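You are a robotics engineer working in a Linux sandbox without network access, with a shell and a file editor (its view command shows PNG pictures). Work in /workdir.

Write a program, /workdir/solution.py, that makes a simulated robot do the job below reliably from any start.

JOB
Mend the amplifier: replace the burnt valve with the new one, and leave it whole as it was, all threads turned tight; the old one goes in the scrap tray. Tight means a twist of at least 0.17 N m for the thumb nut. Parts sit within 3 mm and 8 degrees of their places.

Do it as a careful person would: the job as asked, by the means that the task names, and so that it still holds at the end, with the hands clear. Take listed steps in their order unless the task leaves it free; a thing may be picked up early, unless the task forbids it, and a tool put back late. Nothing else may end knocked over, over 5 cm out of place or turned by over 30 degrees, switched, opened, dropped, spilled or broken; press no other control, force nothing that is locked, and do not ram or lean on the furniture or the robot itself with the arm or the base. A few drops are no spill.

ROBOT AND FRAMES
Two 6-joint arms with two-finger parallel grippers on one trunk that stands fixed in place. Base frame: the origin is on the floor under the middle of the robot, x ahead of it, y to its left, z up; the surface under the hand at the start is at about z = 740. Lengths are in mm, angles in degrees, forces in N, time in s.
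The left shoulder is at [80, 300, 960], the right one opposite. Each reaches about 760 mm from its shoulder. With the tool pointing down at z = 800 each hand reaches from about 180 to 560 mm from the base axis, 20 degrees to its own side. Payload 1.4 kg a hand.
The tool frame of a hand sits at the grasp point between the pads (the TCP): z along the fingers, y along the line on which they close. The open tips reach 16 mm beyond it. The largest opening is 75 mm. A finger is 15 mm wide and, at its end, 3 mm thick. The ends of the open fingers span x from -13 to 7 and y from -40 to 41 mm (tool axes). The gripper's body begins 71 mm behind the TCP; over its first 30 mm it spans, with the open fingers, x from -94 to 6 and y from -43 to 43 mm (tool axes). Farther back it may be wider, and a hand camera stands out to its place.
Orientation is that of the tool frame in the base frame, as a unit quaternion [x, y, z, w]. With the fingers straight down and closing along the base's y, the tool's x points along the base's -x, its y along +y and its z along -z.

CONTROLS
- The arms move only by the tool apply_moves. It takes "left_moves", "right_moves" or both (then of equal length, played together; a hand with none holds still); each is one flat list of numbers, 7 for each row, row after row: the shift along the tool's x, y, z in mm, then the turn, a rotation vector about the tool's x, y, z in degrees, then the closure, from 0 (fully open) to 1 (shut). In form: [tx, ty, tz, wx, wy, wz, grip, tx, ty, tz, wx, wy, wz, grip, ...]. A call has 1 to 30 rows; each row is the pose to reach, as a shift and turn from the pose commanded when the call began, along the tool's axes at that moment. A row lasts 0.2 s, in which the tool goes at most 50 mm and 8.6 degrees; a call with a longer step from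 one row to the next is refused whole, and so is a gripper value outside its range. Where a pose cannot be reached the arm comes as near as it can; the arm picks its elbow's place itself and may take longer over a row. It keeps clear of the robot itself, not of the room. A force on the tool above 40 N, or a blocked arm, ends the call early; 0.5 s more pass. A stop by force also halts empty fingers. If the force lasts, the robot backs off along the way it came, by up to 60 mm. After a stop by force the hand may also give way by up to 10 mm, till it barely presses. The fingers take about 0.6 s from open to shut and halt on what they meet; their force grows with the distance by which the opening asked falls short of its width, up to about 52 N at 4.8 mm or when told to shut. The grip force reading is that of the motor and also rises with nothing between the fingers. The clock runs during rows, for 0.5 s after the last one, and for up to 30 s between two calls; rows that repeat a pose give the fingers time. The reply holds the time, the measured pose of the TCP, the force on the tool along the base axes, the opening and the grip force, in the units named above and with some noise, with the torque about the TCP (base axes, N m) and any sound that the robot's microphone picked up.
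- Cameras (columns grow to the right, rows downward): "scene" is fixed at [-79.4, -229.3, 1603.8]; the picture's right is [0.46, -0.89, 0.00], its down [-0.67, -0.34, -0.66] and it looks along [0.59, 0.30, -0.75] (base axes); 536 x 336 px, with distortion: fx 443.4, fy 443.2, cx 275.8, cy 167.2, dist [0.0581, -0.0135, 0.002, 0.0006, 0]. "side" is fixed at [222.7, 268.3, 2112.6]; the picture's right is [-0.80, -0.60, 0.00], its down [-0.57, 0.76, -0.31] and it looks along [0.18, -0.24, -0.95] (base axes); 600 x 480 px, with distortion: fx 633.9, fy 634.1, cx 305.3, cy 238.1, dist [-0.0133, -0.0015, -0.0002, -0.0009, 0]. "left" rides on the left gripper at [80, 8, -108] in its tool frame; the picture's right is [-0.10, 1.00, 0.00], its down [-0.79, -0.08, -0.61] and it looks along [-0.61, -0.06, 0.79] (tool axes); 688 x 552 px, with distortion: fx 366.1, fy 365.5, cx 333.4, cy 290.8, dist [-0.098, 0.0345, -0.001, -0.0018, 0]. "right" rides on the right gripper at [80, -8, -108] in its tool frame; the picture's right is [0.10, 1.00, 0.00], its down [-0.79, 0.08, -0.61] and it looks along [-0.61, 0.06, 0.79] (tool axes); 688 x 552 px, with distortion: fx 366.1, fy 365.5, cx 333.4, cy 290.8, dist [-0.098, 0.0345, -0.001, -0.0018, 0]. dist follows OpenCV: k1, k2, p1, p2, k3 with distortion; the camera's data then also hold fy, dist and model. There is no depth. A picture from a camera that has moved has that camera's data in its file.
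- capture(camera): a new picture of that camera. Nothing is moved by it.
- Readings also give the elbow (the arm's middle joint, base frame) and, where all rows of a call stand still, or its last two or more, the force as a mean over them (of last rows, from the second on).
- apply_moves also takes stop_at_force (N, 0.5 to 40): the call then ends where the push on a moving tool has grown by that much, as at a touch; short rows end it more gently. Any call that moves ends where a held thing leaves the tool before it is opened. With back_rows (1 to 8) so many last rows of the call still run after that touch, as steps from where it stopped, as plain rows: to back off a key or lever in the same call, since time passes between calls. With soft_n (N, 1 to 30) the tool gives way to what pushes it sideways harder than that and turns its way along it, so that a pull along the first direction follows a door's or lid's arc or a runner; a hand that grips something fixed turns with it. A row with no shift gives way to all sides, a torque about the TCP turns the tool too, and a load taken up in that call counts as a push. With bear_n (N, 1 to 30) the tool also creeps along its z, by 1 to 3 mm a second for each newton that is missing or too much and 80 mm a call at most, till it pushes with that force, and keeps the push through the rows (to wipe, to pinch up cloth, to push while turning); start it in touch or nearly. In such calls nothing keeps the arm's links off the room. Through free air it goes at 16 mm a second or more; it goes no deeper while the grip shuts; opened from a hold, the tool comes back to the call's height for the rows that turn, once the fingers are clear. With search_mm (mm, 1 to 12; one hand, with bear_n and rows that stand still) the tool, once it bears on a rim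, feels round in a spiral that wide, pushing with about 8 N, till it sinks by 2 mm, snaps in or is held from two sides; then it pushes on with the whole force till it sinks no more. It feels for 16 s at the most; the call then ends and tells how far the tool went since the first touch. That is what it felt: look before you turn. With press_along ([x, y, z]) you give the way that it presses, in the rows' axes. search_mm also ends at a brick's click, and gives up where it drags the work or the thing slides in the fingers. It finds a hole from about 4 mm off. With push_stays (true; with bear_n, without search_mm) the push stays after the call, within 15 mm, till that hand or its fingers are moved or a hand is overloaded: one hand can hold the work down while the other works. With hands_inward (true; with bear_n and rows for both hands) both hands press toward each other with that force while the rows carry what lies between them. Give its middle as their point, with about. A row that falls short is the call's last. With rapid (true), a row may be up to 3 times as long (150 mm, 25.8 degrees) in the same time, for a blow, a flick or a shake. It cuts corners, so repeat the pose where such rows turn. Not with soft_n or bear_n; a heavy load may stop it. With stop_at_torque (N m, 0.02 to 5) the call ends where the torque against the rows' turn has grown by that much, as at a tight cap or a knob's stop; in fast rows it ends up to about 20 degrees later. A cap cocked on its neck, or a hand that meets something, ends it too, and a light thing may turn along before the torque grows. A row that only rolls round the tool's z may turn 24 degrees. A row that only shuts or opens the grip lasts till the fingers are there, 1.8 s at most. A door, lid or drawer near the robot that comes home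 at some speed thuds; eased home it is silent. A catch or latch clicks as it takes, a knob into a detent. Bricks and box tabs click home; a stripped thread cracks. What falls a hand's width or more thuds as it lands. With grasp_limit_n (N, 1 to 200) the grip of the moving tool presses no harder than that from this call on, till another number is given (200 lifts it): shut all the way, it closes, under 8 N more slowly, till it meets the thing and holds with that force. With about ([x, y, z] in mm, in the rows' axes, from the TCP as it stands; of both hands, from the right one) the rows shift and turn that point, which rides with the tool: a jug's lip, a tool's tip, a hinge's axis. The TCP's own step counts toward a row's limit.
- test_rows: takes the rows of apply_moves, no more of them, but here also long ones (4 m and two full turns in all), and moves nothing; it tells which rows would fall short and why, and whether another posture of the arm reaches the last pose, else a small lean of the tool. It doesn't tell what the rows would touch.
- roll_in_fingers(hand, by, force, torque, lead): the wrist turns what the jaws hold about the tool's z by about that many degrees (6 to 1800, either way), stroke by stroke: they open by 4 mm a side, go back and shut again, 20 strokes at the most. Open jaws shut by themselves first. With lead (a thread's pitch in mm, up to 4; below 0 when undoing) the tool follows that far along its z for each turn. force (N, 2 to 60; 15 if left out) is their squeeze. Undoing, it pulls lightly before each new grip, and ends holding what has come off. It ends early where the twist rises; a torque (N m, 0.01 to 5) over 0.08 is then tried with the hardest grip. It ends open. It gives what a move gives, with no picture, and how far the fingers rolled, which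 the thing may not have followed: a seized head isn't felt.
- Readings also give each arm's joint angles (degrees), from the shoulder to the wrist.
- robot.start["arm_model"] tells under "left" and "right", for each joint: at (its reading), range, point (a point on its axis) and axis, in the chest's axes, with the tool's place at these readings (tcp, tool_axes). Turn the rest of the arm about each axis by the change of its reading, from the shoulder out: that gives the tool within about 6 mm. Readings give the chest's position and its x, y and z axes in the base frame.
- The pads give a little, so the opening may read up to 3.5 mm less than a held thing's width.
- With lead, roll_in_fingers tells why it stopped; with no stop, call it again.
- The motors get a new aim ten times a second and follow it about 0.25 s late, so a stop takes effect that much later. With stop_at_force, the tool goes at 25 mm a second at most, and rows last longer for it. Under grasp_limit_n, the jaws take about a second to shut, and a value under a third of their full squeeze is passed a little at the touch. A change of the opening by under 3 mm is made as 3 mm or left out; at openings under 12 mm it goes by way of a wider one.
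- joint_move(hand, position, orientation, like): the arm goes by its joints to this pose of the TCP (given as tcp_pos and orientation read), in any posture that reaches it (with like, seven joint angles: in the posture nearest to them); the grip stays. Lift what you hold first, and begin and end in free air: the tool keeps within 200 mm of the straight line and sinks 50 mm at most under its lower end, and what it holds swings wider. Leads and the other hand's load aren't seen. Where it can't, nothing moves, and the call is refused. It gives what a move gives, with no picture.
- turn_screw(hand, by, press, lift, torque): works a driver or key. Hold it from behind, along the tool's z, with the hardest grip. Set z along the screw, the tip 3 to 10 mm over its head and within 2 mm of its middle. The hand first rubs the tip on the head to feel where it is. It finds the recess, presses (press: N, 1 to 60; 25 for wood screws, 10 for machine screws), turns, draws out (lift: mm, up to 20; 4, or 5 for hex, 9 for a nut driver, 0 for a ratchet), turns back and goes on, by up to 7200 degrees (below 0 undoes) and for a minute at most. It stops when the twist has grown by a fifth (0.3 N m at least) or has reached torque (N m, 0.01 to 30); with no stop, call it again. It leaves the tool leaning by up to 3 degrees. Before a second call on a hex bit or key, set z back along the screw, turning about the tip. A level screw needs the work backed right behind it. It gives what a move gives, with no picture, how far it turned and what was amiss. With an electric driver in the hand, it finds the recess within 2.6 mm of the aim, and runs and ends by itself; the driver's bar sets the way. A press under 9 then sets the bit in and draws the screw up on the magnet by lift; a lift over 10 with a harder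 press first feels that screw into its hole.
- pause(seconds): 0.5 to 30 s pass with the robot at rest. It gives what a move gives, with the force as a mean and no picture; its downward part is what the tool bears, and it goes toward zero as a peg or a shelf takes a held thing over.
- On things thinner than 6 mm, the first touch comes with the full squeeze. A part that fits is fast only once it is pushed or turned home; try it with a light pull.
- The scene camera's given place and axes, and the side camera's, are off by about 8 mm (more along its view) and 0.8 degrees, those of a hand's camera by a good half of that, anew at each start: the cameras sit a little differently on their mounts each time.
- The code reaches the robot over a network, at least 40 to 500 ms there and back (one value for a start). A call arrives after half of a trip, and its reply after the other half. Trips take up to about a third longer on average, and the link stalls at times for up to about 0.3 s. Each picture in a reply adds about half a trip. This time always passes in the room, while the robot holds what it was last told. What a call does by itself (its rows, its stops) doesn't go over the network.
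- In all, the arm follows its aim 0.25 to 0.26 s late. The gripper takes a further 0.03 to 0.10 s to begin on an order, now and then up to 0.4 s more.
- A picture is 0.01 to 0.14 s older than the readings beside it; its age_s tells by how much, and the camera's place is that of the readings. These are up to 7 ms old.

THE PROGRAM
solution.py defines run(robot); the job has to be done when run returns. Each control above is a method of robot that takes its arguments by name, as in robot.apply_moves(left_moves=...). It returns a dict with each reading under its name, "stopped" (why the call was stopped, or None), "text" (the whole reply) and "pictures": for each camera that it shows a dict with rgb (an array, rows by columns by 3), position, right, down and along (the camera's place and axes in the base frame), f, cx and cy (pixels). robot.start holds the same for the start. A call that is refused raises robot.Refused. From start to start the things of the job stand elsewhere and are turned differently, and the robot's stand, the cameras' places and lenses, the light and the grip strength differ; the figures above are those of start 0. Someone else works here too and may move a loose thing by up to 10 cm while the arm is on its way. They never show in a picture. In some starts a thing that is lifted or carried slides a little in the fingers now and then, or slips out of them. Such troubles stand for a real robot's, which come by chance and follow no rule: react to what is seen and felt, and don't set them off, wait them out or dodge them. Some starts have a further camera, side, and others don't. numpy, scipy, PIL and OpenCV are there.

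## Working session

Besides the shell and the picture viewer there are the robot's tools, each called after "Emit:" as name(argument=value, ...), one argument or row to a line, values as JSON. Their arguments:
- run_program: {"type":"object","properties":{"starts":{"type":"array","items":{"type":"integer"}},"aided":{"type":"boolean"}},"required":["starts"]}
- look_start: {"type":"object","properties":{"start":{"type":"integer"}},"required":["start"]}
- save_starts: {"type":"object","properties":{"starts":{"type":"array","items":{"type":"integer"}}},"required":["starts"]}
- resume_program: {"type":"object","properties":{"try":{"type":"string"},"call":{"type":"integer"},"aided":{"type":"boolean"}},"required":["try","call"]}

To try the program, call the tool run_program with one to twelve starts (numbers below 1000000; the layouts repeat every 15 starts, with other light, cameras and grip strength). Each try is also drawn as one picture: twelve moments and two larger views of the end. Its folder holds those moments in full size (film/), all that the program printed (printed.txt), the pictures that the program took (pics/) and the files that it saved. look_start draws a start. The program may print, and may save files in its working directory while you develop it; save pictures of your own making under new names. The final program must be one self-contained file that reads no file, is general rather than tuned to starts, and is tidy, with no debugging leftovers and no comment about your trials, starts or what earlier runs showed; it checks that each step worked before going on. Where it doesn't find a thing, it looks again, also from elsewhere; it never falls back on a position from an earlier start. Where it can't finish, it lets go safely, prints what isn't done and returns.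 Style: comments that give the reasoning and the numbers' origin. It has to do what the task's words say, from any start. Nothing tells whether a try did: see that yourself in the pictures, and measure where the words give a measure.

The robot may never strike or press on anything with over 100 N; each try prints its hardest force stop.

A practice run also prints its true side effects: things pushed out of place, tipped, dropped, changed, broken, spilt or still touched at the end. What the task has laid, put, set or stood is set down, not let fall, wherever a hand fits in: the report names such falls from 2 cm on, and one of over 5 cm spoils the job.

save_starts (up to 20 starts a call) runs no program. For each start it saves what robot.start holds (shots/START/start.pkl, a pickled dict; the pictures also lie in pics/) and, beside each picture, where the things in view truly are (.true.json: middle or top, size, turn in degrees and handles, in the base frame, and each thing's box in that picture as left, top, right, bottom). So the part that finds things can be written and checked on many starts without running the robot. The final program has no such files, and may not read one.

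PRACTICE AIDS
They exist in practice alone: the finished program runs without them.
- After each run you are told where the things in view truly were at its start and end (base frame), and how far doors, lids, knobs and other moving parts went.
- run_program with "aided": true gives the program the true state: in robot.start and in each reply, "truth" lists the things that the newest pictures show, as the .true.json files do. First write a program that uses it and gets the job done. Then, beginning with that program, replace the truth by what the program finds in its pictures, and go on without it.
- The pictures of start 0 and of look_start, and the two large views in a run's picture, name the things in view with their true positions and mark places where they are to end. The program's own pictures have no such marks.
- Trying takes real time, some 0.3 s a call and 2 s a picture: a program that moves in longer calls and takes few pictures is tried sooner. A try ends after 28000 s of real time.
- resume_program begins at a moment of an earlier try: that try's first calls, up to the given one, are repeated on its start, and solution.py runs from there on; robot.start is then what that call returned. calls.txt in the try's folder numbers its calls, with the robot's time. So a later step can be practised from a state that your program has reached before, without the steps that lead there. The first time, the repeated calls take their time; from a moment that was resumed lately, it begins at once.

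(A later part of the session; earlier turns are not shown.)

```bash
cd /workdir; sed -n 330,700p src/50_job.py
```

```text
                return
        raise Trouble("the %s is nowhere to be seen" % next(t.name for t in missing if t not in self.things))

    def locate(self, thing):
        """Measure from near where a thing is now on the table; it may have been moved."""
        for _ in range(4):
            expected = apply(thing.pose, thing.middle)
            view = self.view_of(expected, thing, (200, 280))
            self.forget(thing)
            if (pose := self.spot(view, thing)) is None:
                if thing not in (self.stand, self.tray):
                    return self.retrieve(thing)
                self.find(thing)
                continue
            thing.pose = pose
            self.things.append(thing)
            if norm((apply(pose, thing.middle) - expected)[:2]) < 25:
                return
        raise Trouble("the %s can't be made out" % thing.name)

    def on_amplifier(self, thing):
        return box_distance(apply(thing.pose, thing.middle), self.amp, (-130, 130, -38, 102, DECK, 930)) < 0

    def shift_amplifier(self, pose):
        """Correct its pose, and that of all that is on it."""
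        for thing in self.things:
            if thing is not self.held and self.on_amplifier(thing):
                thing.pose = pose @ inv(self.amp) @ thing.pose
        self.amp = pose

    def near_chassis(self, view, pivot):
        """The amplifier's pose as it appears from the arm's present posture."""
        things = [self.cage, self.chassis] if self.seated(self.cage, self.amp) else [self.chassis]
        if not (found := self.match(view, things, [1.5, 1.5, 1.2, 0.2, 0.2, 0.3], apply(self.amp, pivot))):
            raise Trouble("the amplifier is not where it should be", self.chassis)
        return found.motion @ self.amp

    def locate_amplifier(self):
        view = self.view_of(apply(self.amp, (0, 20, 925)), reach=(150, 230))
        found = find_amplifier(view, CHASSIS + (CAGE if self.seated(self.cage, self.amp) else INSIDE))
        LOG("  amp again", found, self.amp[:2, 3])
        if found and norm(found[:2] - self.amp[:2, 3]) > 6:
            self.shift_amplifier(placed(*found[:3]))
        self.shift_amplifier(self.near_chassis(view, (0, 0, 850)))

    def seated(self, thing, seat):
        """Is it known to stand in or on this seat, in whatever turn?"""
        off = apply(inv(seat), thing.pose[:3, 3])
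        return (thing in self.things and thing is not self.held and between(thing.pose[:3, 2], UP) < 10
                and norm(off[:2]) < 6 and abs(off[2]) < 16)

    def free_places(self, thing, places):
        """The gap round a thing in each of some places on the table, to obstacles and to what isn't bare."""
        # A single cell that looks odd among bare ones is grain.
        bare = self.bare.reshape(len(np.unique(self.ground[:, 0])), -1).astype(np.uint8)
        gaps = 6 * cv2.distanceTransform(np.pad(cv2.medianBlur(bare, 3), 1), cv2.DIST_L2, 5)
        centres, radii = thing.balls()
        points = np.einsum("nij,sj->nsi", (inv(self.room) @ places)[:, :2], np.c_[centres, np.ones(len(radii))])
        cells = np.clip(np.int32((points - self.ground[0, :2]) / 6 + 1.5), 0, np.array(gaps.shape) - 1)
        return np.minimum((gaps[cells[..., 0], cells[..., 1]] - radii).min(1), thing.room(places, self.obstacles(thing)))

    # -- choosing grips

    def rate(self, poses, thing, lift):
        """Merit of tool poses for taking or leaving a thing, with the ways back from there and up."""
        merit, obstacles = np.where(poses[..., 2, 2] < -0.3, 1.0, -9.0), self.obstacles(thing)
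        for way in (poses, backed(poses), raised(poses, lift)):
            good = merit > -1
            if good.any():
                merit[good] = np.minimum(merit[good], self.arm.merit(way[good], obstacles, thing.opening))
        return merit

    def best_place(self, thing, grasp, places, lift, costs=0.0):
        """Of the places (arranged in any shape) for a thing that is held so, the best with its merit."""
        merit = self.rate(places @ inv(grasp), thing, lift) - costs
        best = np.unravel_index(merit.argmax(), merit.shape)
        return merit[best], places[best]

    def best_hold(self, thing, holds, hold_costs, places, lifts, place_costs=0.0):
        """The best way to take a thing so that it can be put in one of the places, and its merit.
        holds: tool poses in the thing's frame; those in one row serve equally well for the places."""
        taking = self.rate(thing.pose @ holds, thing, lifts[0])
        best = -9.0, None
        useless = []    # holds like one that serves no place aren't tried
        for row in np.argsort(hold_costs - taking.max(1))[:150]:
            if taking[row].max() - hold_costs[row] <= max(best[0], -1):
                break
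            hold = holds[row, taking[row].argmax()]
            if any(norm(rotvec(inv(other) @ hold)) < 13 and norm((other - hold)[:3, 3]) < 13 for other in useless):
                continue
            putting = self.best_place(thing, inv(hold), places, lifts[1], place_costs)[0]
            useless += [hold] * int(putting < -3)
            best = max(best, (min(taking[row].max(), putting) - hold_costs[row], hold), key=lambda b: b[0])
        LOG("  hold", thing.name, best[0], best[1] is not None and (best[1][:3, 3], best[1][:3, 2]))
        return best

    # -- handling

    def take(self, thing, centred=True):
        """Note that a thing is in the fingers.  Its round part then lies midway between the pads."""
        grasp = inv(self.arm.pose) @ thing.pose
        point, axis = apply(grasp, thing.axle[0]), grasp[:3, :3] @ thing.axle[1]
        point = point - axis * (point @ axis)
        square = np.degrees(np.cross(axis, unit(axis * (1, 0, 1))))
        self.held, self.grasp = thing, motion(centred * np.r_[0, -point[1], 0, square], point) @ grasp
        self.arm.load = thing.load(self.grasp)
        self.press(-thing.weight)

    def press(self, force):
        """From the next move on, push the held thing down (or draw it up) with this force."""
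        self.arm.effort = -force * UP, apply(self.grasp, self.held.middle)

    def let_go(self):
        self.held.pose = self.arm.pose @ self.grasp
        self.arm.effort = NO_EFFORT
        self.arm.relax()
        self.arm.open_to(self.held.opening)
        self.held, self.arm.load = None, []

    def rise(self, height, step=8.0):
        self.arm.line(raised(self.arm.pose, height), step, learn=False)

    def back_off(self):
        """Draw the open hand away from what it has let go, as far as the joints allow."""
        here = self.arm.pose
        for goal in (backed(here), raised(here, 35), backed(here, 25), raised(here, 20), backed(here, 10)):
            if slack(self.arm.joints_for(blend(here, goal, 5))).min() > 0:
                return self.arm.line(goal, learn=False)

    def pick(self, thing, hold, force, turn=2.0):
        arm = self.arm
        arm.open_to(thing.opening)
        self.travel(backed(thing.pose @ hold))
        if self.seated(thing, self.socket):
            thing.pose = self.near_chassis(self.look(), SOCKET * UP) @ inv(self.amp) @ thing.pose
        elif thing not in self.nuts or thing.is_level(thing.pose):    # a fallen nut has just been measured
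            self.confirm(thing, 2.5, turn)
        if norm((backed(thing.pose @ hold) - arm.pose)[:3, 3]) > 15:
            self.travel(backed(thing.pose @ hold))
        arm.approach(thing.pose @ hold, level=1.0, height=1.5, turn=1.5, tries=5)
        width = arm.grip(force)
        LOG("  grip", thing.name, width)
        if not thing.fills(width):
            raise Trouble("the fingers missed the %s" % thing.name, thing)
        self.take(thing)

    def lift_of(self, thing):
        """How far it has to rise to be clear of what is round it."""
        return max(885 - apply(thing.pose, thing.middle)[2], 30) if self.on_amplifier(thing) else 30

    def fetch(self, thing, holds, hold_costs, places, place_costs, force):
        """Take a loose thing so that it can be put in one of the places, and lift it."""
        lift = self.lift_of(thing)
        merit, hold = self.best_hold(thing, holds, hold_costs, places, (lift, 30), place_costs)
        if merit < -0.9:
            self.drag(thing)
            raise Trouble("the %s had to be drawn into the open" % thing.name)
        self.pick(thing, hold, force)
        self.rise(lift)

    def drag(self, thing):
        """Draw a thing that can't be gripped away from what it lies against, with the shut finger tips on its top."""
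        arm, obstacles = self.arm, self.obstacles(thing)
        edges = apply(thing.pose, thing.edge_points)
        top = edges[edges[:, 2] > edges[:, 2].max() - 2.5].mean(0)

        def gain(way):
            """It is to have room, and else to come toward the middle of the free table."""
            rooms = thing.room(np.array([frame(share * way) for share in (0.3, 1)]) @ thing.pose, obstacles)
            return np.minimum(rooms, 40).sum() - 0.1 * norm(apply(inv(self.room), top + way)[:2] - (-60, -130))

        way = frame(max((45 * heading(angle) for angle in range(0, 360, 15)), key=gain))
        turns = [attitude(*tilt) for tilt in itertools.product(range(0, 360, 15), range(-20, 51, 10), range(-50, 51, 10))]
        starts = np.array([tool_at(top, R, (0.5, 0, 16) - (5.5, 3, 0) * np.tanh(5 * R[2])) for R in turns])    # lowest corner
        merit = arm.merit(np.array([starts, way @ starts, backed(starts)]), obstacles, 0).min(0) - starts[:, 2, 2] / 2
        start = starts[merit.argmax()]
        LOG("  drag", merit.max(), apply(inv(self.amp), top), way[:3, 3], start[:3, 2])
        if merit.max() < -0.4 or top[2] > DECK:
            raise Trouble("no grip on the %s" % thing.name)
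        arm.open_to(0)
        self.travel(backed(start))
        arm.approach(raised(start, 3), level=1.0, height=1.5, turn=2, tries=4)
        arm.effort = -3 * UP, 16 * UP
        for goal in (start, way @ start):
            arm.line(raised(goal, -2), step=3, learn=False)
        arm.effort = NO_EFFORT
        self.back_off()
        thing.pose = way @ thing.pose
        self.lose(thing)

    def check_grasp(self, plain=5):
        """See that the held thing lies in the fingers as it did.  It can only slide and turn between
        the pads.  One picture tells depth poorly, so a change counts only if it shows plainly."""
        thing, view, pose = self.held, self.look(), self.arm.pose
        if not thing.fills(self.arm.opening):
            raise Trouble("the %s has slipped out of the fingers" % thing.name, thing)
        found = self.match(view, [thing], [3, 0.7, 3, 0.7, 4, 0.7], pose[:3, 3], pose[:3, :3])
        LOG("  truth", TRUE(self, thing))
        self.seen_pose = found.motion @ thing.pose if found else thing.pose
        if found and found.shift > plain:
            thing.pose = self.seen_pose
            self.take(thing, centred=plain > 0)
        return view

    def lower(self, place, force=2.0, within=5.0):
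        """Bring the held thing straight down till it rests on its place."""
        for force in (force, 2 * force):
            self.press(force)
            self.rise(-2 - max(self.height_over(place), 0), step=2)
            LOG("  lower", motion_of(self.arm.pose @ self.grasp @ inv(place), place[:3, 3]), self.arm.reply[self.arm.hand + "_contact_force"], TRUE(self, self.held))
            if self.height_over(place) < 1.5:
                return
        if self.height_over(place) > within:
            raise Trouble("the %s doesn't come down" % self.held.name)

    def set_down(self, place):
        """Put the held thing on something flat."""
        (self.carry_nut if self.held in self.nuts else self.travel)(raised(place, 30) @ inv(self.grasp))
        self.check_grasp()
        self.arm.approach(raised(place, 5) @ inv(self.grasp), level=1.2, height=2.5, turn=1.5, tries=3)
        self.lower(place, within=12)
        self.let_go()
        self.back_off()

    def insert(self, seat, entry, tip, play=1.2, turn=1.0, keyed=False):
        """Feel the held thing into or onto its seat, which its tip first meets from entry mm above.
        The fits take it from about play mm off, and pictures and joints are each good to about a
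        millimetre; along a flat line of sight only to two or three.  So it is tried with a light touch,
        each time where the seat is then most likely to be."""
        arm, point = self.arm, apply(self.grasp, tip)
        sight = unit(apply(seat, tip) - (arm.pose @ arm.mount)[:3, 3])
        along = unit(sight[:2])
        axes = np.array([along / np.clip(norm(sight[:2]) / abs(sight[2]), 1.3, 2.4), along[::-1] * (-1, 1) / 1.1])
        cells = np.mgrid[-7:7.1:0.25, -7:7.1:0.25].reshape(2, -1).T
        chance, drift = (1 + ((cells @ axes.T) ** 2).sum(1) / 5) ** -3.5, np.zeros(2)
        rim = entry + 2

        def offset():
            return apply(arm.pose, point) - apply(seat, tip)

        for _ in range(14):
            aim = cells[chance.argmax()] - drift
            arm.approach(frame((*aim, entry + 4)) @ seat @ inv(self.grasp), point, level=0.6, height=1.6, turn=turn, tries=4)
            # A plain drop leaves the joints at rest that could carry the tip sideways.
            start = offset()
            self.rise(entry - 2.5 - start[2], step=1.5)
            landed = offset()
            self.press(2.5)
            self.rise(-4, step=2)
            # On the rim the arm gives by up to 4 mm, so only half of the way in counts.
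            if entry / 2 < offset()[2] < entry - 2.5:
                self.rise(-4, step=2)
            LOG("  peck", aim, start, landed, offset(), TRUE(self, self.held))
            # A keyed thing that stands a little lower than on the rim has its spigot in, but not its pins.
            rim = max(rim, offset()[2])
            if offset()[2] < entry / 2 or keyed and offset()[2] < rim - 1.8 and self.find_key(seat, entry):
                return
            for place in (landed, offset()):
                chance *= 1 - 0.7 * np.exp(-((cells - place[:2]) ** 2).sum(1) / (2 * (0.72 * play) ** 2))
            drift += 0.4 * ((landed - start)[:2] - drift)
            self.press(-self.held.weight)
            self.rise(entry + 3 - offset()[2], step=2)
        raise Trouble("the %s doesn't go in" % self.held.name)

    def find_key(self, seat, entry):
        """Turn the pressed valve to and fro till it sinks.  Its pins go in from 4 degrees off, and
        the next pin is 45 degrees on."""
        start = self.arm.pose @ self.grasp
        for angle in (6, -6, 12, -12, 18, -18, 0):
            self.arm.line(start @ placed(0, 0, angle, -3) @ inv(self.grasp), step=4, learn=False)
            LOG("  key", angle, self.height_over(seat), TRUE(self, self.held))
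            if self.height_over(seat) < entry - 4:
                self.grasp = self.grasp @ placed(0, 0, -angle)
                return True
        return False

    def push(self, force):
        """Press the held thing down on what it has entered, leaving it free to follow sideways."""
        self.press(force)
        self.rise(-3, step=1)

    def height_over(self, place):
        return (self.arm.pose @ self.grasp - place)[2, 3]

    # -- getting to know the place

    def find_work(self):
        """The amplifier's rough place, from the fixed cameras or else from those of the hands."""
        for arm in self.arms.values():
            arm.sure = True    # the rough aim is near enough for a move that is a plain shift
            arm.line(raised(arm.pose, 985 - arm.pose[2, 3]), step=25, learn=False)
            arm.sure = False
        fixed = [camera for camera in self.robot.start["pictures"] if camera not in SIDE]
        found = [find_amplifier(View(self.robot.capture(camera=camera)["pictures"][camera]), CLOSED) for camera in fixed]
        for arm in self.arms.values():
            for yaw in (0, -35, -70):
                if not any(found):
                    arm.line(frame((280, 300 * SIDE[arm.hand], 1010), attitude(yaw * SIDE[arm.hand], 45)), step=25)
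                    found.append(find_amplifier(arm.look(), CLOSED))
        LOG("amp", found)
        if not any(found):
            raise Trouble("the amplifier is nowhere to be seen")
        self.amp = self.room = placed(*max(filter(None, found), key=lambda f: f[3])[:3])
        self.arm = min(self.arms.values(), key=lambda arm: norm(shoulder(arm.hand)[:2] - self.amp[:2, 3]))

    def calibrate(self):
        """Learn the arm's errors and the amplifier's place together, from pictures in varied postures."""
        arm, rough = self.arm, self.amp
        deviation = np.r_[arm.UNKNOWN, 18, 18, 3]
        # What no offset explains (flex and play) is about 0.4 mm and 0.1 degree.
        scatter = np.diag(np.array([0.4, 0.4, 0.45, 0.11, 0.11, 0.11]) ** 2)
        pivot = np.array([0, 0, 860.0])

        def seen_amp(q, x):
            return inv(arm.camera_pose(q, x[:-3])) @ rough @ placed(*x[-3:])

        def slopes(q, x):
            back = inv(seen_amp(q, x))
            return np.transpose([motion_of(back @ seen_amp(q, x + d), pivot) for d in 0.01 * np.eye(len(x))]) / 0.01

        x, covariance, sightings, pictures = 0 * deviation, np.diag(deviation ** 2), [], []
        rng = np.random.default_rng(0)
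        for _ in range(18):
            if len(sightings) >= 10 and (mount := finger_tips(arm, view, pictures)) is not None:
                arm.mount = mount
                self.room = self.chassis.pose = self.cage.pose = self.amp
                self.old.pose = self.socket
                for nut, side in zip(self.nuts, (1, -1)):
                    nut.pose = self.stud(side)
                self.things = [self.chassis, self.cage, self.old, *self.nuts]
                return
            # Of some postures that show the amplifier above the fingers, take the one that tells most.
            poses = []
            for _ in range(500):
                out = bearing(self.amp[:2, 3] - shoulder(arm.hand)[:2])
                R = attitude(out + rng.uniform(-95, 95), rng.uniform(-5, 45), rng.uniform(-30, 30)) @ arm.mount[:3, :3]
                ray = R @ (rng.uniform(-0.15, 0.15), rng.uniform(-0.45, -0.3), 1)
                eye = apply(self.amp, (rng.uniform(-40, 40), 15, 850)) - rng.uniform(190, 260) * ray
                poses.append(frame(eye, R) @ inv(arm.mount))
            qs, gap = arm.joints_for(poses), 30 if sightings else 55
            good = np.flatnonzero((arm.clearance(qs, self.obstacles()) > gap) & (slack(qs) > 5) & (strain(qs) == 0)
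                                  & ((poses @ arm.mount)[:, 2, 3] > 960))[:25]
            gains = [np.linalg.slogdet((J := slopes(qs[i], x)) @ covariance @ J.T + scatter)[1]
                     - 0.002 * np.abs(qs[i] - arm.q).max() for i in good]
            arm.travel(poses[good[np.argmax(gains)]], self.obstacles(), gap - 5)
            view, q = arm.look(), arm.joints
            pictures.append(view.rgb)
            # Fit in the amplifier's frame, where the pose's uncertainty is known.
            view.pose = inv(seen_amp(q, x))
            J = slopes(q, x)
            spread = np.linalg.cholesky(J @ covariance @ J.T + 6 * scatter)
            found = fit(view, [Body(CLOSED + SLOTS)], spread, pivot)
            LOG("cal", q.round(), found and (round(found.quality, 2), round(found.support), found.z))
            SHOW("cal", view, found)
            if not found or found.quality < 0.3 or found.support < 60:
                continue
            sightings.append((q, seen_amp(q, x) @ found.motion, inv(inv(found.information + 1e-3 * np.eye(6)) + scatter)))
            for _ in range(3):
                H, g = np.diag(deviation ** -2.0), -x / deviation ** 2
                for q, seen, weight in sightings:
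                    J, miss = slopes(q, x), motion_of(inv(seen_amp(q, x)) @ seen, pivot)
                    weight = weight / (1 + miss @ weight @ miss / 30) if len(sightings) > 3 else weight
                    H, g = H + J.T @ weight @ J, g + J.T @ weight @ miss
                covariance = inv(H)
                x = x + covariance @ g
            arm.errors, self.amp = x[:-3], rough @ placed(*x[-3:])
            LOG("   x", x, np.array([motion_of(inv(seen_amp(q, x)) @ seen, pivot) for q, seen, _ in sightings]).std(0))
        raise Trouble("could not measure the arm against the amplifier")
```

```bash
cd /workdir; cat src/52_fallen.py
```

```text
    # -- things that have fallen

    def colour_map(self, view, thing):
        """An image that is 1 where a picture's colour may be the thing's, 0 where it can't, and a half
        where that can't be told.  The cage is grey, a nut is brass, a valve is unlike what it covers."""
        pixels = np.mgrid[1:view.width:3, 1:view.height:3].T
        rays = view.rays(pixels)
        depth, face = cast(self.things, view.eye, rays)
        shown = self.over_table(view.eye + depth[:, None] * rays)
        if thing in self.nuts:    # the other nut and the tray have the same colour
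            covers = [Body([(None, (0, 0, 15, -2, 16))], nut.pose) for nut in self.nuts if nut in self.things]
            shown &= cast(covers + [Body([(None, (-46, 46, -68, 68, TABLE, TRAY_RIM + 2))], self.tray.pose)], view.eye, rays)[1] == 0
        face, shown = (cv2.resize(np.int16(part).reshape(pixels.shape[:2]), (view.width, view.height),
                                  interpolation=cv2.INTER_NEAREST) for part in (face, shown))
        shown = (shown > 0) & (view.hidden == 0)
        if (shown & (face == 0)).sum() < 900:
            raise NoView("the table is hidden")
        _, red, yellow = np.moveaxis(view.features - np.median(view.features[shown & (face == 0)], 0), -1, 0)
        if thing is self.cage:
            like = -(red + yellow + 0.4) / 0.3
        elif thing in self.nuts:
            like = (yellow - red - 0.2) / 0.2    # brass is at 0.6, the cream panel at 0.2
        else:
            like = np.full(face.shape, 0.5)
            for index in np.unique(face[shown & (face >= 0)]):
                part = shown & (face == index)
                colours = view.features[part]
                like[part] = norm((colours - np.median(colours, 0)) * (0.6, 1, 1), axis=1) / 0.15 - 1.5
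        return cv2.GaussianBlur(np.float32(np.where(shown, np.clip(like, 0, 1), 0.5)), (0, 0), 0.8)

    def below(self, place):
        """The point under a place on the table or on a known thing."""
        return place - cast(self.things, place, -UP[None])[0] * UP if place[2] > TABLE else place

    def resting_places(self, thing, target):
        """For each attitude of a thing: the places of its middle, if it is let down on the known
        things at each point of a grid round the target."""
        cell = 2 * thing.step
        inner, count = int(140 / cell), int(280 / cell)
        grid = target + cell * np.moveaxis(np.mgrid[-count:count, -count:count, :1], 0, -1)[:, :, 0]
        sky = target + 1e5 * UP
        rays = unit(grid.reshape(-1, 3) - sky)
        height = np.float32(sky[2] + cast(self.things, sky, rays)[0] * rays[:, 2]).reshape(grid.shape[:2])
        centres, radii = thing.balls()
        width = 2 * int(0.7 * radii.min() / cell) + 1
        height = cv2.dilate(height, cv2.getStructuringElement(cv2.MORPH_ELLIPSE, (width, width)))
        i, j = (np.array(np.nonzero(self.over_table(grid[inner:-inner, inner:-inner]))) + inner)
        for R in thing.attitudes():
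            offsets = (centres - thing.middle) @ R.T
            under = radii - offsets[:, 2]
            # The spheres tell what it rests on; its edges tell better how low it reaches.
            under += thing.rest_height(R) - under.max()
            di, dj = np.int32(np.round(offsets[:, :2].T / cell))[..., None]
            yield R, np.c_[grid[i, j, :2], (height[i + di, j + dj] + under[:, None]).max(0)]

    def guess_poses(self, view, thing, target, colours):
        """The likeliest poses of a fallen thing: those in which it covers its colours and lies on edges."""
        centres, guesses = thing.balls()[0] - thing.middle, {True: [], False: []}
        for R, places in self.resting_places(thing, target):
            places = places[view.sample(colours, view.project(places)) > 0.4]
            if len(places):
                places = places[view.sample(colours, view.project(places[:, None] + centres @ R.T)).mean(1) > 0.6]
            # Places that lie near each other share one outline.
            blocks = (places - target + 50) // (100, 100, 40)
            for block in np.unique(blocks, axis=0):
                near = places[(blocks == block).all(1)]
                middle = near[norm(near - near.mean(0), axis=1).argmin()]
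                outline = Outline(view, [Body(thing.solids, tool_at(middle, R, thing.middle), 2 * thing.step)], self.things, 50)
                if len(outline.points) > 8:
                    score = view.edge_score(view.project(outline.points + (near - middle)[:, None]), outline.gradients(), 2)
                    pose = tool_at(near[score.argmax()], R, thing.middle)
                    guesses[thing.is_level(pose)].append((-score.max() / np.sqrt(len(outline.points)), pose))
        return [pose for level, count in ((True, 5), (False, 8))
                for _, pose in sorted(guesses[level], key=lambda guess: guess[0])[:count]]

    def weigh(self, view, colours, thing, pose, covariance):
        """Fit a guess to a picture.  Returns how well it is borne out, and its new pose and covariance."""
        middle = apply(pose, thing.middle)
        body = Body(thing.solids, pose, thing.step)
        found = fit(view, [body], np.linalg.cholesky(covariance), middle, self.things)
        if not found:
            return 0.0, pose, covariance
        body.pose = found.motion @ pose
        # With little of the outline in view, a good match means little.
        quality = found.support / max(found.seen.sum(), 0.6 * len(Outline(view, [body], border=300).points), 12)
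        inside = thing.inner_points() @ body.pose[:3, :3].T + body.pose[:3, 3]
        share = view.sample(colours, view.project(inside)).mean()
        LOG("   weigh", apply(inv(self.amp), apply(body.pose, thing.middle)).round(), round(between(body.pose[:3, 2], UP)), thing.is_level(pose), quality, share)
        SHOW("weigh", view, found)
        # A second picture is taken from another posture, which is good to a millimetre or so.
        return quality * min(share / 0.6, 1), body.pose, inv(inv(covariance) + found.information) + np.diag([1.5] * 3 + [0.1] * 3)

    def free_seats(self, thing):
        """The seats into which a thing may have dropped."""
        if thing is self.cage:
            return [self.amp]
        return [seat for seat in (self.hole, self.socket) if not (self.seated(self.old, seat) or self.seated(self.new, seat))]

    def view_anew(self, place, views):
        """A close picture of a place from a side that the given ones don't show."""
        def apart(eyes):
            rays = unit(eyes - place)
            angles = np.degrees(np.arccos(np.clip(rays @ unit([view.eye for view in views] - place).T, -1, 1)))
            return np.minimum(angles.min(1), 45) + 30 * rays[:, 2]

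        return self.view_of(place, reach=(150, 220), worth=apart)

    def look_for(self, thing, view, target):
        """Seek a fallen thing round a place in a picture, and make sure of it from a second side."""
        colours = self.colour_map(view, thing)
        # Lying level is likelier than leaning on something, and it fits less readily by chance.
        guesses = [(pose, [3, 3, 1.5, 1, 1, 5], 1.15) if thing.is_level(pose) else (pose, [3, 3, 5, 7, 7, 7], 1)
                   for pose in self.guess_poses(view, thing, target, colours)]
        guesses += [(raised(seat, 6), [3, 3, 7, 3, 3, 2], 1.15) for seat in self.free_seats(thing)]
        first = [(odds, *self.weigh(view, colours, thing, pose, np.diag(np.square(spread, dtype=float))))
                 for pose, spread, odds in guesses]
        first = sorted([f for f in first if f[1] > thing.least], key=lambda f: -f[0] * f[1])
        if not first:
            return None
        view = self.view_anew(apply(first[0][2], thing.middle), [view])
        colours, best = self.colour_map(view, thing), (0, None)
        for odds, before, pose, covariance in first[:6]:
            quality, pose, _ = self.weigh(view, colours, thing, pose, covariance)
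            if quality > 0.8 * thing.least and odds * (before + quality) > best[0]:
                best = odds * (before + quality), pose
        return best[1]

    def brass_spots(self, view, nut):
        """The places of brass patches in a picture that may be a nut, which covers 280 to 520 mm2."""
        mask = cv2.morphologyEx(np.uint8(self.colour_map(view, nut) > 0.6), cv2.MORPH_OPEN, np.ones((3, 3), np.uint8))
        _, _, stats, centres = cv2.connectedComponentsWithStats(mask)
        rays = view.rays(np.nan_to_num(centres))
        depths = cast(self.things, view.eye, rays)[0] - 10
        areas = stats[:, 4] * (depths / view.K[0, 0]) ** 2 * (rays @ view.pose[:3, 2]) ** 3
        LOG("  brass", [(apply(inv(self.amp), view.eye + d * r).round().tolist(), round(a)) for d, r, a in zip(depths, rays, areas) if 60 < a < 3000])
        return (view.eye + depths[:, None] * rays)[(120 < areas) & (areas < 800)]

    def nut_shapes(self, view, nut, place):
        """For each attitude of a nut within 12 mm of a place: the area in which its silhouette and its
        dark bore agree with a picture, the share of agreement, and a point in line with its middle."""
        cell, sight = 0.6, unit(place - view.eye)
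        across = unit(np.cross(sight, view.pose[:3, 1]))
        grid = place + cell * np.mgrid[-50:51, -50:51].T @ np.array([across, np.cross(sight, across)])
        pixels = view.project(grid)
        brass = 2 * view.sample(self.colour_map(view, nut), pixels, 0.5) - 1
        brass[cast(self.things, view.eye, unit(grid - view.eye).reshape(-1, 3))[0].reshape(brass.shape)
              < norm(place - view.eye) - 15] = 0
        light = np.uint8(view.sample(view.smooth, pixels)[..., :2].mean(2))
        dark = np.clip((1 - light / (cv2.medianBlur(light, 23) + 1.0)) / 0.15 - 1, -1, 1)
        picture, body = np.float32(np.dstack([brass, dark])), Body(NUT)
        rays = unit(grid[20:-20, 20:-20] - view.eye).reshape(-1, 3)
        shapes = []
        for R in nut.attitudes():
            body.pose, face = tool_at(place, R, NUT_HEAD), np.full(len(rays), -1)
            body.intercept(view.eye, rays, np.full(len(rays), np.inf), face)
            bore = face // 2 == FACE_INDEX["bore"] // 2
            model = np.float32(np.c_[(face >= 0) & ~bore, bore]).reshape(61, 61, 2)
            _, score, _, (u, v) = cv2.minMaxLoc(cv2.matchTemplate(picture, model, cv2.TM_CCORR))
            found = np.maximum(brass[v:v + 61, u:u + 61], 0).ravel()
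            shapes.append((score * cell ** 2, found[face >= 0].sum() / np.maximum(found, face >= 0).sum(), grid[v + 30, u + 30]))
        return [np.array(part) for part in zip(*shapes)]

    def examine_nut(self, nut, place):
        """The pose of a nut near a place, from three sides, or None if what lies there isn't one."""
        views = [self.view_of(place, reach=(150, 220), worth=partial(aslant, place))]
        for _ in range(2):
            views.append(self.view_anew(place, views))
        scores, shares, points = (np.array(part) for part in zip(*(self.nut_shapes(view, nut, place) for view in views)))
        # Its middle is where the lines of sight meet.
        rays = unit(points - [[view.eye] for view in views])
        square = np.eye(3) - rays[..., None] * rays[..., None, :]
        middles = np.linalg.solve(square.sum(0) + 1e-3 * np.eye(3), (square @ points[..., None]).sum(0) + 1e-3 * place[:, None])[..., 0]
        misses = norm(square @ (points - middles)[..., None], axis=(2, 3)).mean(0)
        turns = np.array(nut.attitudes())
        rests = self.below(np.median(middles, 0))[2] + nut.rest_height(turns)
        # Unless it leans on something, it lies in one of its four ways, and at that way's height.
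        leaning = ~np.isin(np.degrees(np.arccos(turns[:, 2, 2])).round(), NUT_RESTS)
        total = scores.mean(0) - 4 * misses ** 2 - np.minimum(3 * (middles[:, 2] - rests) ** 2 + 15 * leaning, 30)
        best = total.argmax()
        LOG("  examine", apply(inv(self.amp), middles[best]), shares[:, best], scores[:, best].round(), round(misses[best], 1), round(middles[best, 2] - rests[best], 1), round(between(turns[best, :, 2], UP)), round(bearing(turns[best, :, 2])), {t: int(total[np.degrees(np.arccos(turns[:, 2, 2])).round() == t].max()) for t in range(0, 181, 15)})
        if np.median(shares[:, best]) < 0.6 or misses[best] > 4:
            return None
        if abs(middles[best, 2] - rests[best]) < 3:
            middles[best, 2] = rests[best]
        return tool_at(middles[best], turns[best], NUT_HEAD)

    def sightings(self, thing):
        """Poses in which a lost thing is seen, beginning where it was last."""
        last = self.below(apply(thing.pose, thing.middle))
        places = apply(self.room, [(x, y, TABLE) for x, y in TABLE_SPOTS] + [(x, 40, DECK) for x in (-70, 70)])
        tried = []
        for target in np.array([last, *places[np.argsort(norm(places - last, axis=1))]]) + 15 * UP:
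            with suppress(NoView):
                view = self.view_of(target, reach=(190, 270))
                if thing not in self.nuts:
                    yield self.look_for(thing, view, target)
                    continue
                for spot in sorted(self.brass_spots(view, thing), key=lambda spot: norm(spot - last)):
                    if all(norm(spot - other) > 10 for other in tried):
                        tried.append(spot)
                        yield self.examine_nut(thing, spot)

    def retrieve(self, thing):
        """Find a thing that has fallen or been moved."""
        self.lose(thing)
        pose = next((pose for pose in self.sightings(thing) if pose is not None), None)
        if pose is None:
            raise Trouble("the %s is nowhere to be seen" % thing.name)
        # The cage looks the same either way round, and is to stay as it was.
        flipped = thing is self.cage and pose[:3, 0] @ thing.pose[:3, 0] < 0
        thing.pose, self.lost = pose @ placed(0, 0, 180 * flipped), None
        self.things.append(thing)
        LOG("  retrieved", thing.name, apply(inv(self.amp), apply(pose, thing.middle)), TRUE(self, thing))
```

```bash
cd /workdir; cat src/55_valves.py
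```

```text
    def survey(self):
        self.find(self.stand, self.tray, self.new)

    # -- the valves
    # The new valve lies on the table.  No grip that reaches it there fits between the other valves, so
    # it is taken aslant, stood in the block, and taken again from above.

    @staticmethod
    def valve_holds(pitches, heights, depths=(8,)):
        """Rows of grips across a valve's glass, in all turns about it, and the figures of each row.
        At pitch 0 the fingers point along the valve to its foot; its axis passes the tool at z = depth."""
        figures = np.array([(p, h, d) for p in pitches for h in heights for d in depths], float)
        holds = [tool_at(h * UP, attitude(0, p), (-2, 0, d)) for p, h, d in figures]
        return turned(np.eye(4), 6) @ np.array(holds)[:, None], figures.T

    def lying_holds(self, valve):
        """Grips from above on a valve that lies on or leans against something, and their costs."""
        pitches = [*range(-140, -59, 10), *range(55, 126, 10), *(() if valve.is_level(valve.pose) else range(-45, 46, 15))]
        holds, (_, height, depth) = self.valve_holds(pitches, (9, 30, 42, 54), (8, 11, 14))
        holds = holds[:, np.abs((valve.pose @ holds)[0, :, 2, 1]) < 0.65].reshape(-1, 1, 4, 4)
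        return holds, np.repeat((depth - 8) / 25 + np.abs(height - 30) / 200, len(holds) // len(depth))

    def upending_hold(self):
        holds, (pitch, _, _) = self.valve_holds((-60, -52, -45, 53, 59, 65), (42, 54))
        # With a pitch below 0 the camera looks along the valve and sees little of its foot.
        return self.best_hold(self.new, holds, 0.25 * (pitch < 0), turned(self.hole, 6), (30, 25))

    def lay_out_valve(self):
        """Lay the new valve in the open, if possible turned so that it can be upended."""
        valve, out = self.new, self.outward(self.amp[:, 3])
        self.note_bare(self.view_of(apply(self.room, (-60, -190, TABLE)), reach=(260, 360)))
        places = np.array([lying(*apply(self.room, (x, y, 0))[:2], out + yaw)
                           for x in range(-300, 130, 20) for y in range(-260, -80, 20) for yaw in range(0, 360, 20)])
        places = self.rng.permutation(places[self.free_places(valve, places) > 25])
        if not len(places):
            raise Trouble("no room for the new valve")
        upending = self.valve_holds([59], [54])[0][0]
        costs = np.clip(0.7 - self.rate(places @ upending[(places[0] @ upending)[:, 2, 2].argmin()], valve, 30), 0, 0.7)
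        some = np.r_[np.argsort(costs, kind="stable")[:50], np.arange(len(places))[-30:]]
        # It may be laid down rolled a little, as the grip needs.
        rolls = np.array([0, -15, 15, -30, 30])
        places = places[some, None] @ np.array([placed(0, 0, roll) for roll in rolls])
        costs = costs[some, None] + np.abs(rolls) / 200
        self.fetch(valve, *self.lying_holds(valve), places, costs, 25)
        self.check_grasp()
        self.set_down(self.best_place(valve, self.grasp, places, 30, costs)[1])

    def pick_lying_valve(self):
        for _ in range(4):
            if self.on_table(self.new):
                self.locate(self.new)
            merit, hold = self.upending_hold()
            if merit > 0.3 and self.on_table(self.new):
                self.pick(self.new, hold, 50)
                self.rise(30)
                self.check_grasp()
                return
            self.lay_out_valve()
        raise Trouble("the new valve can't be upended")

    def stand_valve(self):
        valve = self.new
        if self.seated(valve, self.hole):
            return self.confirm(valve, 2, 0)
        if self.held:    # after a failed try it may sit askew in the fingers
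            self.put_down()
        self.pick_lying_valve()
        seat = self.best_place(valve, self.grasp, turned(self.hole, 4), 25)[1]
        self.travel(raised(seat, SPIGOT + 20) @ inv(self.grasp))
        self.arm.line(raised(seat, SPIGOT + 7) @ inv(self.grasp), step=3)
        found = self.match(self.check_grasp(), [self.stand], [1.5, 1.5, 0.8, 0.2, 0.2, 1], self.hole[:3, 3])
        seat = frame(apply(found.motion if found else np.eye(4), self.hole[:3, 3]), seat[:3, :3])
        self.insert(seat, PINS, (0, 0, -PINS))
        self.lower(seat)
        self.let_go()
        valve.pose = seat
        self.back_off()
        self.unseen[:] = True
        self.confirm(valve, 1.5, 0)

    def tray_places(self):
        """Poses of a valve in the tray, as flat as may be, and what its fall from each of them costs."""
        places, falls = [], []
        for tilt in (55, 65, 75, 85):
            for yaw in (-36, -18, 0, 18, 36, 144, 162, 180, 198, 216):
                for spare in (1, 7):
                    # The lower edge of the base is lowest; the middle comes to rest 16 mm above the floor.
                    height = 32 * np.cos(np.radians(tilt)) + 15.5 * np.sin(np.radians(tilt)) + spare
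                    R = rot(z=90 + yaw) @ rot(y=tilt)
                    middle = (TRAY_FLOOR + height) * UP - heading(90 + yaw) * (4 + 32 * (1 - np.sin(np.radians(tilt))))
                    places.append(self.tray.pose @ tool_at(middle, R, VALVE_MIDDLE))
                    falls.append(height - 15.5 + abs(wrap(2 * yaw)) / 20)
        return turned(places, 12), np.array(falls)[:, None] / 30

    def pulling_hold(self):
        holds, (pitch, _, _) = self.valve_holds(range(-35, 56, 10), (46, 56))
        places, costs = self.tray_places()
        return self.best_hold(self.old, holds, np.abs(pitch - 12) / 500, places, (30, 30), costs)

    def pull_valve(self):
        valve, arm = self.old, self.arm
        merit, hold = self.pulling_hold()
        if merit < -0.9:
            raise Trouble("no grip on the burnt valve")
        self.pick(valve, hold, 35, turn=0.1)
        seat = valve.pose
        for force in range(4, 33, 3):
            self.press(-force)
            self.rise(4, step=2)
            LOG("  pull", force, motion_of(arm.pose @ self.grasp @ inv(seat), seat[:3, 3]), arm.reply[arm.hand + "_contact_force"], arm.opening, TRUE(self, valve))
            if self.height_over(seat) > 7:
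                break
        else:
            raise Trouble("the burnt valve doesn't come out")
        self.press(-valve.weight)
        arm.line(raised(seat, 35) @ inv(self.grasp), step=4, learn=False)
        self.check_grasp()

    def tray_is_filled(self):
        """Under 5 % of the empty tray's floor are dark and not yellow; a burnt valve makes that 20 %."""
        self.locate(self.tray)
        view = self.look()
        pixels = view.project(apply(self.tray.pose, np.mgrid[-34:35:1, -56:57:1, 755:756].reshape(3, -1).T))
        colours = view.sample(view.smooth, pixels)[view.shows(pixels)]
        if len(colours) < 0.7 * len(pixels):
            raise Trouble("the tray is hidden")
        light, (_, red, green) = colours[:, :2].mean(1), features(colours).T
        share = np.mean((light < 0.75 * np.percentile(light, 60)) & (green - red < 0.3))
        LOG("  tray filled", share, len(colours))
        SHOW("tray", view, None)
        return share > 0.1

    def scrap_valve(self):
        valve = self.old
        if self.scrapped:
            return
        if not self.held:
            self.locate(self.tray)
            if self.seated(valve, self.socket):
                self.pull_valve()
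            else:
                self.fetch(valve, *self.lying_holds(valve), *self.tray_places(), 35)
        places, costs = self.tray_places()
        place = self.best_place(valve, self.grasp, places, 30, costs)[1]
        LOG("  tray place", between(place[:3, 2], UP), apply(inv(self.tray.pose), apply(place, VALVE_MIDDLE)))
        self.set_down(place)
        LOG("  scrapped", TRUE(self, valve))
        self.lose(valve)
        self.regain()
        if not self.scrapped:
            raise Trouble("the burnt valve is not in the tray")

    def note_line(self, view, seen_pose):
        """Turn the new valve's model so that its line is where the picture shows it."""
        angle, shown = white_line(view, seen_pose)
        self.unseen &= ~shown
        if angle is not None:
            self.new.pose = self.new.pose @ placed(0, 0, angle)
            LOG("  line noted", TRUE(self, self.new))
        return angle is not None

    def find_line(self):
        """Look at the standing valve from the sides that the arm can reach, till its line shows."""
        valve, seen = self.new, None
        if self.unseen.sum() < 20:
            self.unseen[:] = True
        for _ in range(4):
            def worth(eyes):
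                gain = (sides_shown(valve.pose, eyes) & self.unseen).sum(1)
                return (gain >= 15) * (gain + aslant(valve.pose[:3, 3], eyes))
            try:
                view = self.view_of(apply(valve.pose, (0, 0, 15)), valve, (140, 200), worth)
            except Trouble:
                break
            seen = bool(seen)
            if found := self.match(view, [valve], [2, 2, 1, 0.2, 0.2, 0], valve.pose[:3, 3]):
                valve.pose, seen = found.motion @ valve.pose, True
                if self.note_line(view, valve.pose):
                    self.unseen[:] = True
                    return True
        if seen is False:
            self.unseen[:] = True
            raise Trouble("the new valve is not where it should be", valve)
        # Till it is seen, take it to be in the middle of the hidden side.
        angle = round(np.degrees(np.angle(self.unseen @ np.exp(1j * np.radians(np.arange(360))))))
        valve.pose, self.unseen = valve.pose @ placed(0, 0, angle), np.roll(self.unseen, -angle)
        return False

    def turn_valve(self):
        """Turn the standing valve's line toward the robot, as far as the arm can in one go."""
        valve, arm = self.new, self.arm
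        holds, (pitch, _, _) = self.valve_holds(range(0, 61, 10), (54,))
        holds, costs = holds.reshape(-1, 1, 4, 4), np.repeat(pitch / 300, holds.shape[1])
        seat, wanted = valve.pose, wrap(self.outward(valve.pose[:, 3]) - 90 - bearing(valve.pose[:2, 0]))
        for angle in np.sign(wanted) * np.arange(min(abs(wanted), 120), 0, -20):
            way = np.array([seat @ placed(0, 0, a) for a in np.linspace(0, angle, 12)])
            merit = self.rate(way[[0, 4, 8, 11], None, None] @ holds, valve, 5).min(0)[:, 0] - costs
            if merit.max() > 0.1:
                LOG("  turn", wanted, angle, merit.max())
                self.pick(valve, holds[merit.argmax(), 0], 20, turn=0)
                seat = valve.pose
                arm.follow([seat @ placed(0, 0, a, 1) @ inv(self.grasp) for a in np.linspace(0, angle, 24)], learn=False)
                self.lower(seat)
                self.let_go()
                valve.pose = seat @ placed(0, 0, angle)
                return self.back_off()
        raise Trouble("the new valve can't be turned")

    def pick_standing_valve(self):
        holds, (pitch, _, _) = self.valve_holds(range(-10, 51, 10), (48, 56))
        # It is best if the camera sees the line, and if the fingers point along the valve.
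        line = np.abs(wrap(np.arange(0, 360, 6) - 90))
        costs = (np.abs(pitch - 15)[:, None] / 200 + np.clip(line - 40, 0, 30) / 100).ravel()
        for _ in range(7):
            if self.find_line():
                merit, hold = self.best_hold(self.new, holds.reshape(-1, 1, 4, 4), costs, self.socket[None], (25, 30))
                if merit > 0.1:
                    self.pick(self.new, hold, 50, turn=0)
                    return self.rise(25, step=4)
            self.turn_valve()
        raise Trouble("no grip on the new valve that brings its line to the dot")

    def fit_valve(self):
        valve, arm = self.new, self.arm
        if self.fitted:
            return
        if not (self.seated(valve, self.hole) or self.seated(valve, self.socket)):
            self.stand_valve()
        self.pick_standing_valve()
        self.check_grasp()
        self.travel(raised(self.socket, SPIGOT + 20) @ inv(self.grasp))
        arm.line(raised(self.socket, SPIGOT + 9) @ inv(self.grasp), step=3)
        view = self.check_grasp()
        if self.note_line(view, self.seen_pose):
            self.take(valve)
        seat = raised(self.near_chassis(view, SOCKET * UP), SOCKET)
        self.insert(seat, PINS, (0, 0, -PINS), keyed=True)
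        # It clicks at about 20 N, and at that the glass creeps in any but the hardest grip.
        arm.heard = ""
        arm.grip(55)
        for force in (8, 15, 20, 24, 27):
            self.push(force)
            LOG("  push", force, motion_of(arm.pose @ self.grasp @ inv(seat), seat[:3, 3]), arm.reply[arm.hand + "_contact_force"], arm.opening, TRUE(self, valve))
            if "snap" in arm.heard or "click" in arm.heard:
                break
        else:
            raise Trouble("the new valve doesn't click")
        self.let_go()
        valve.pose, self.fitted = seat, True
        self.back_off()
```

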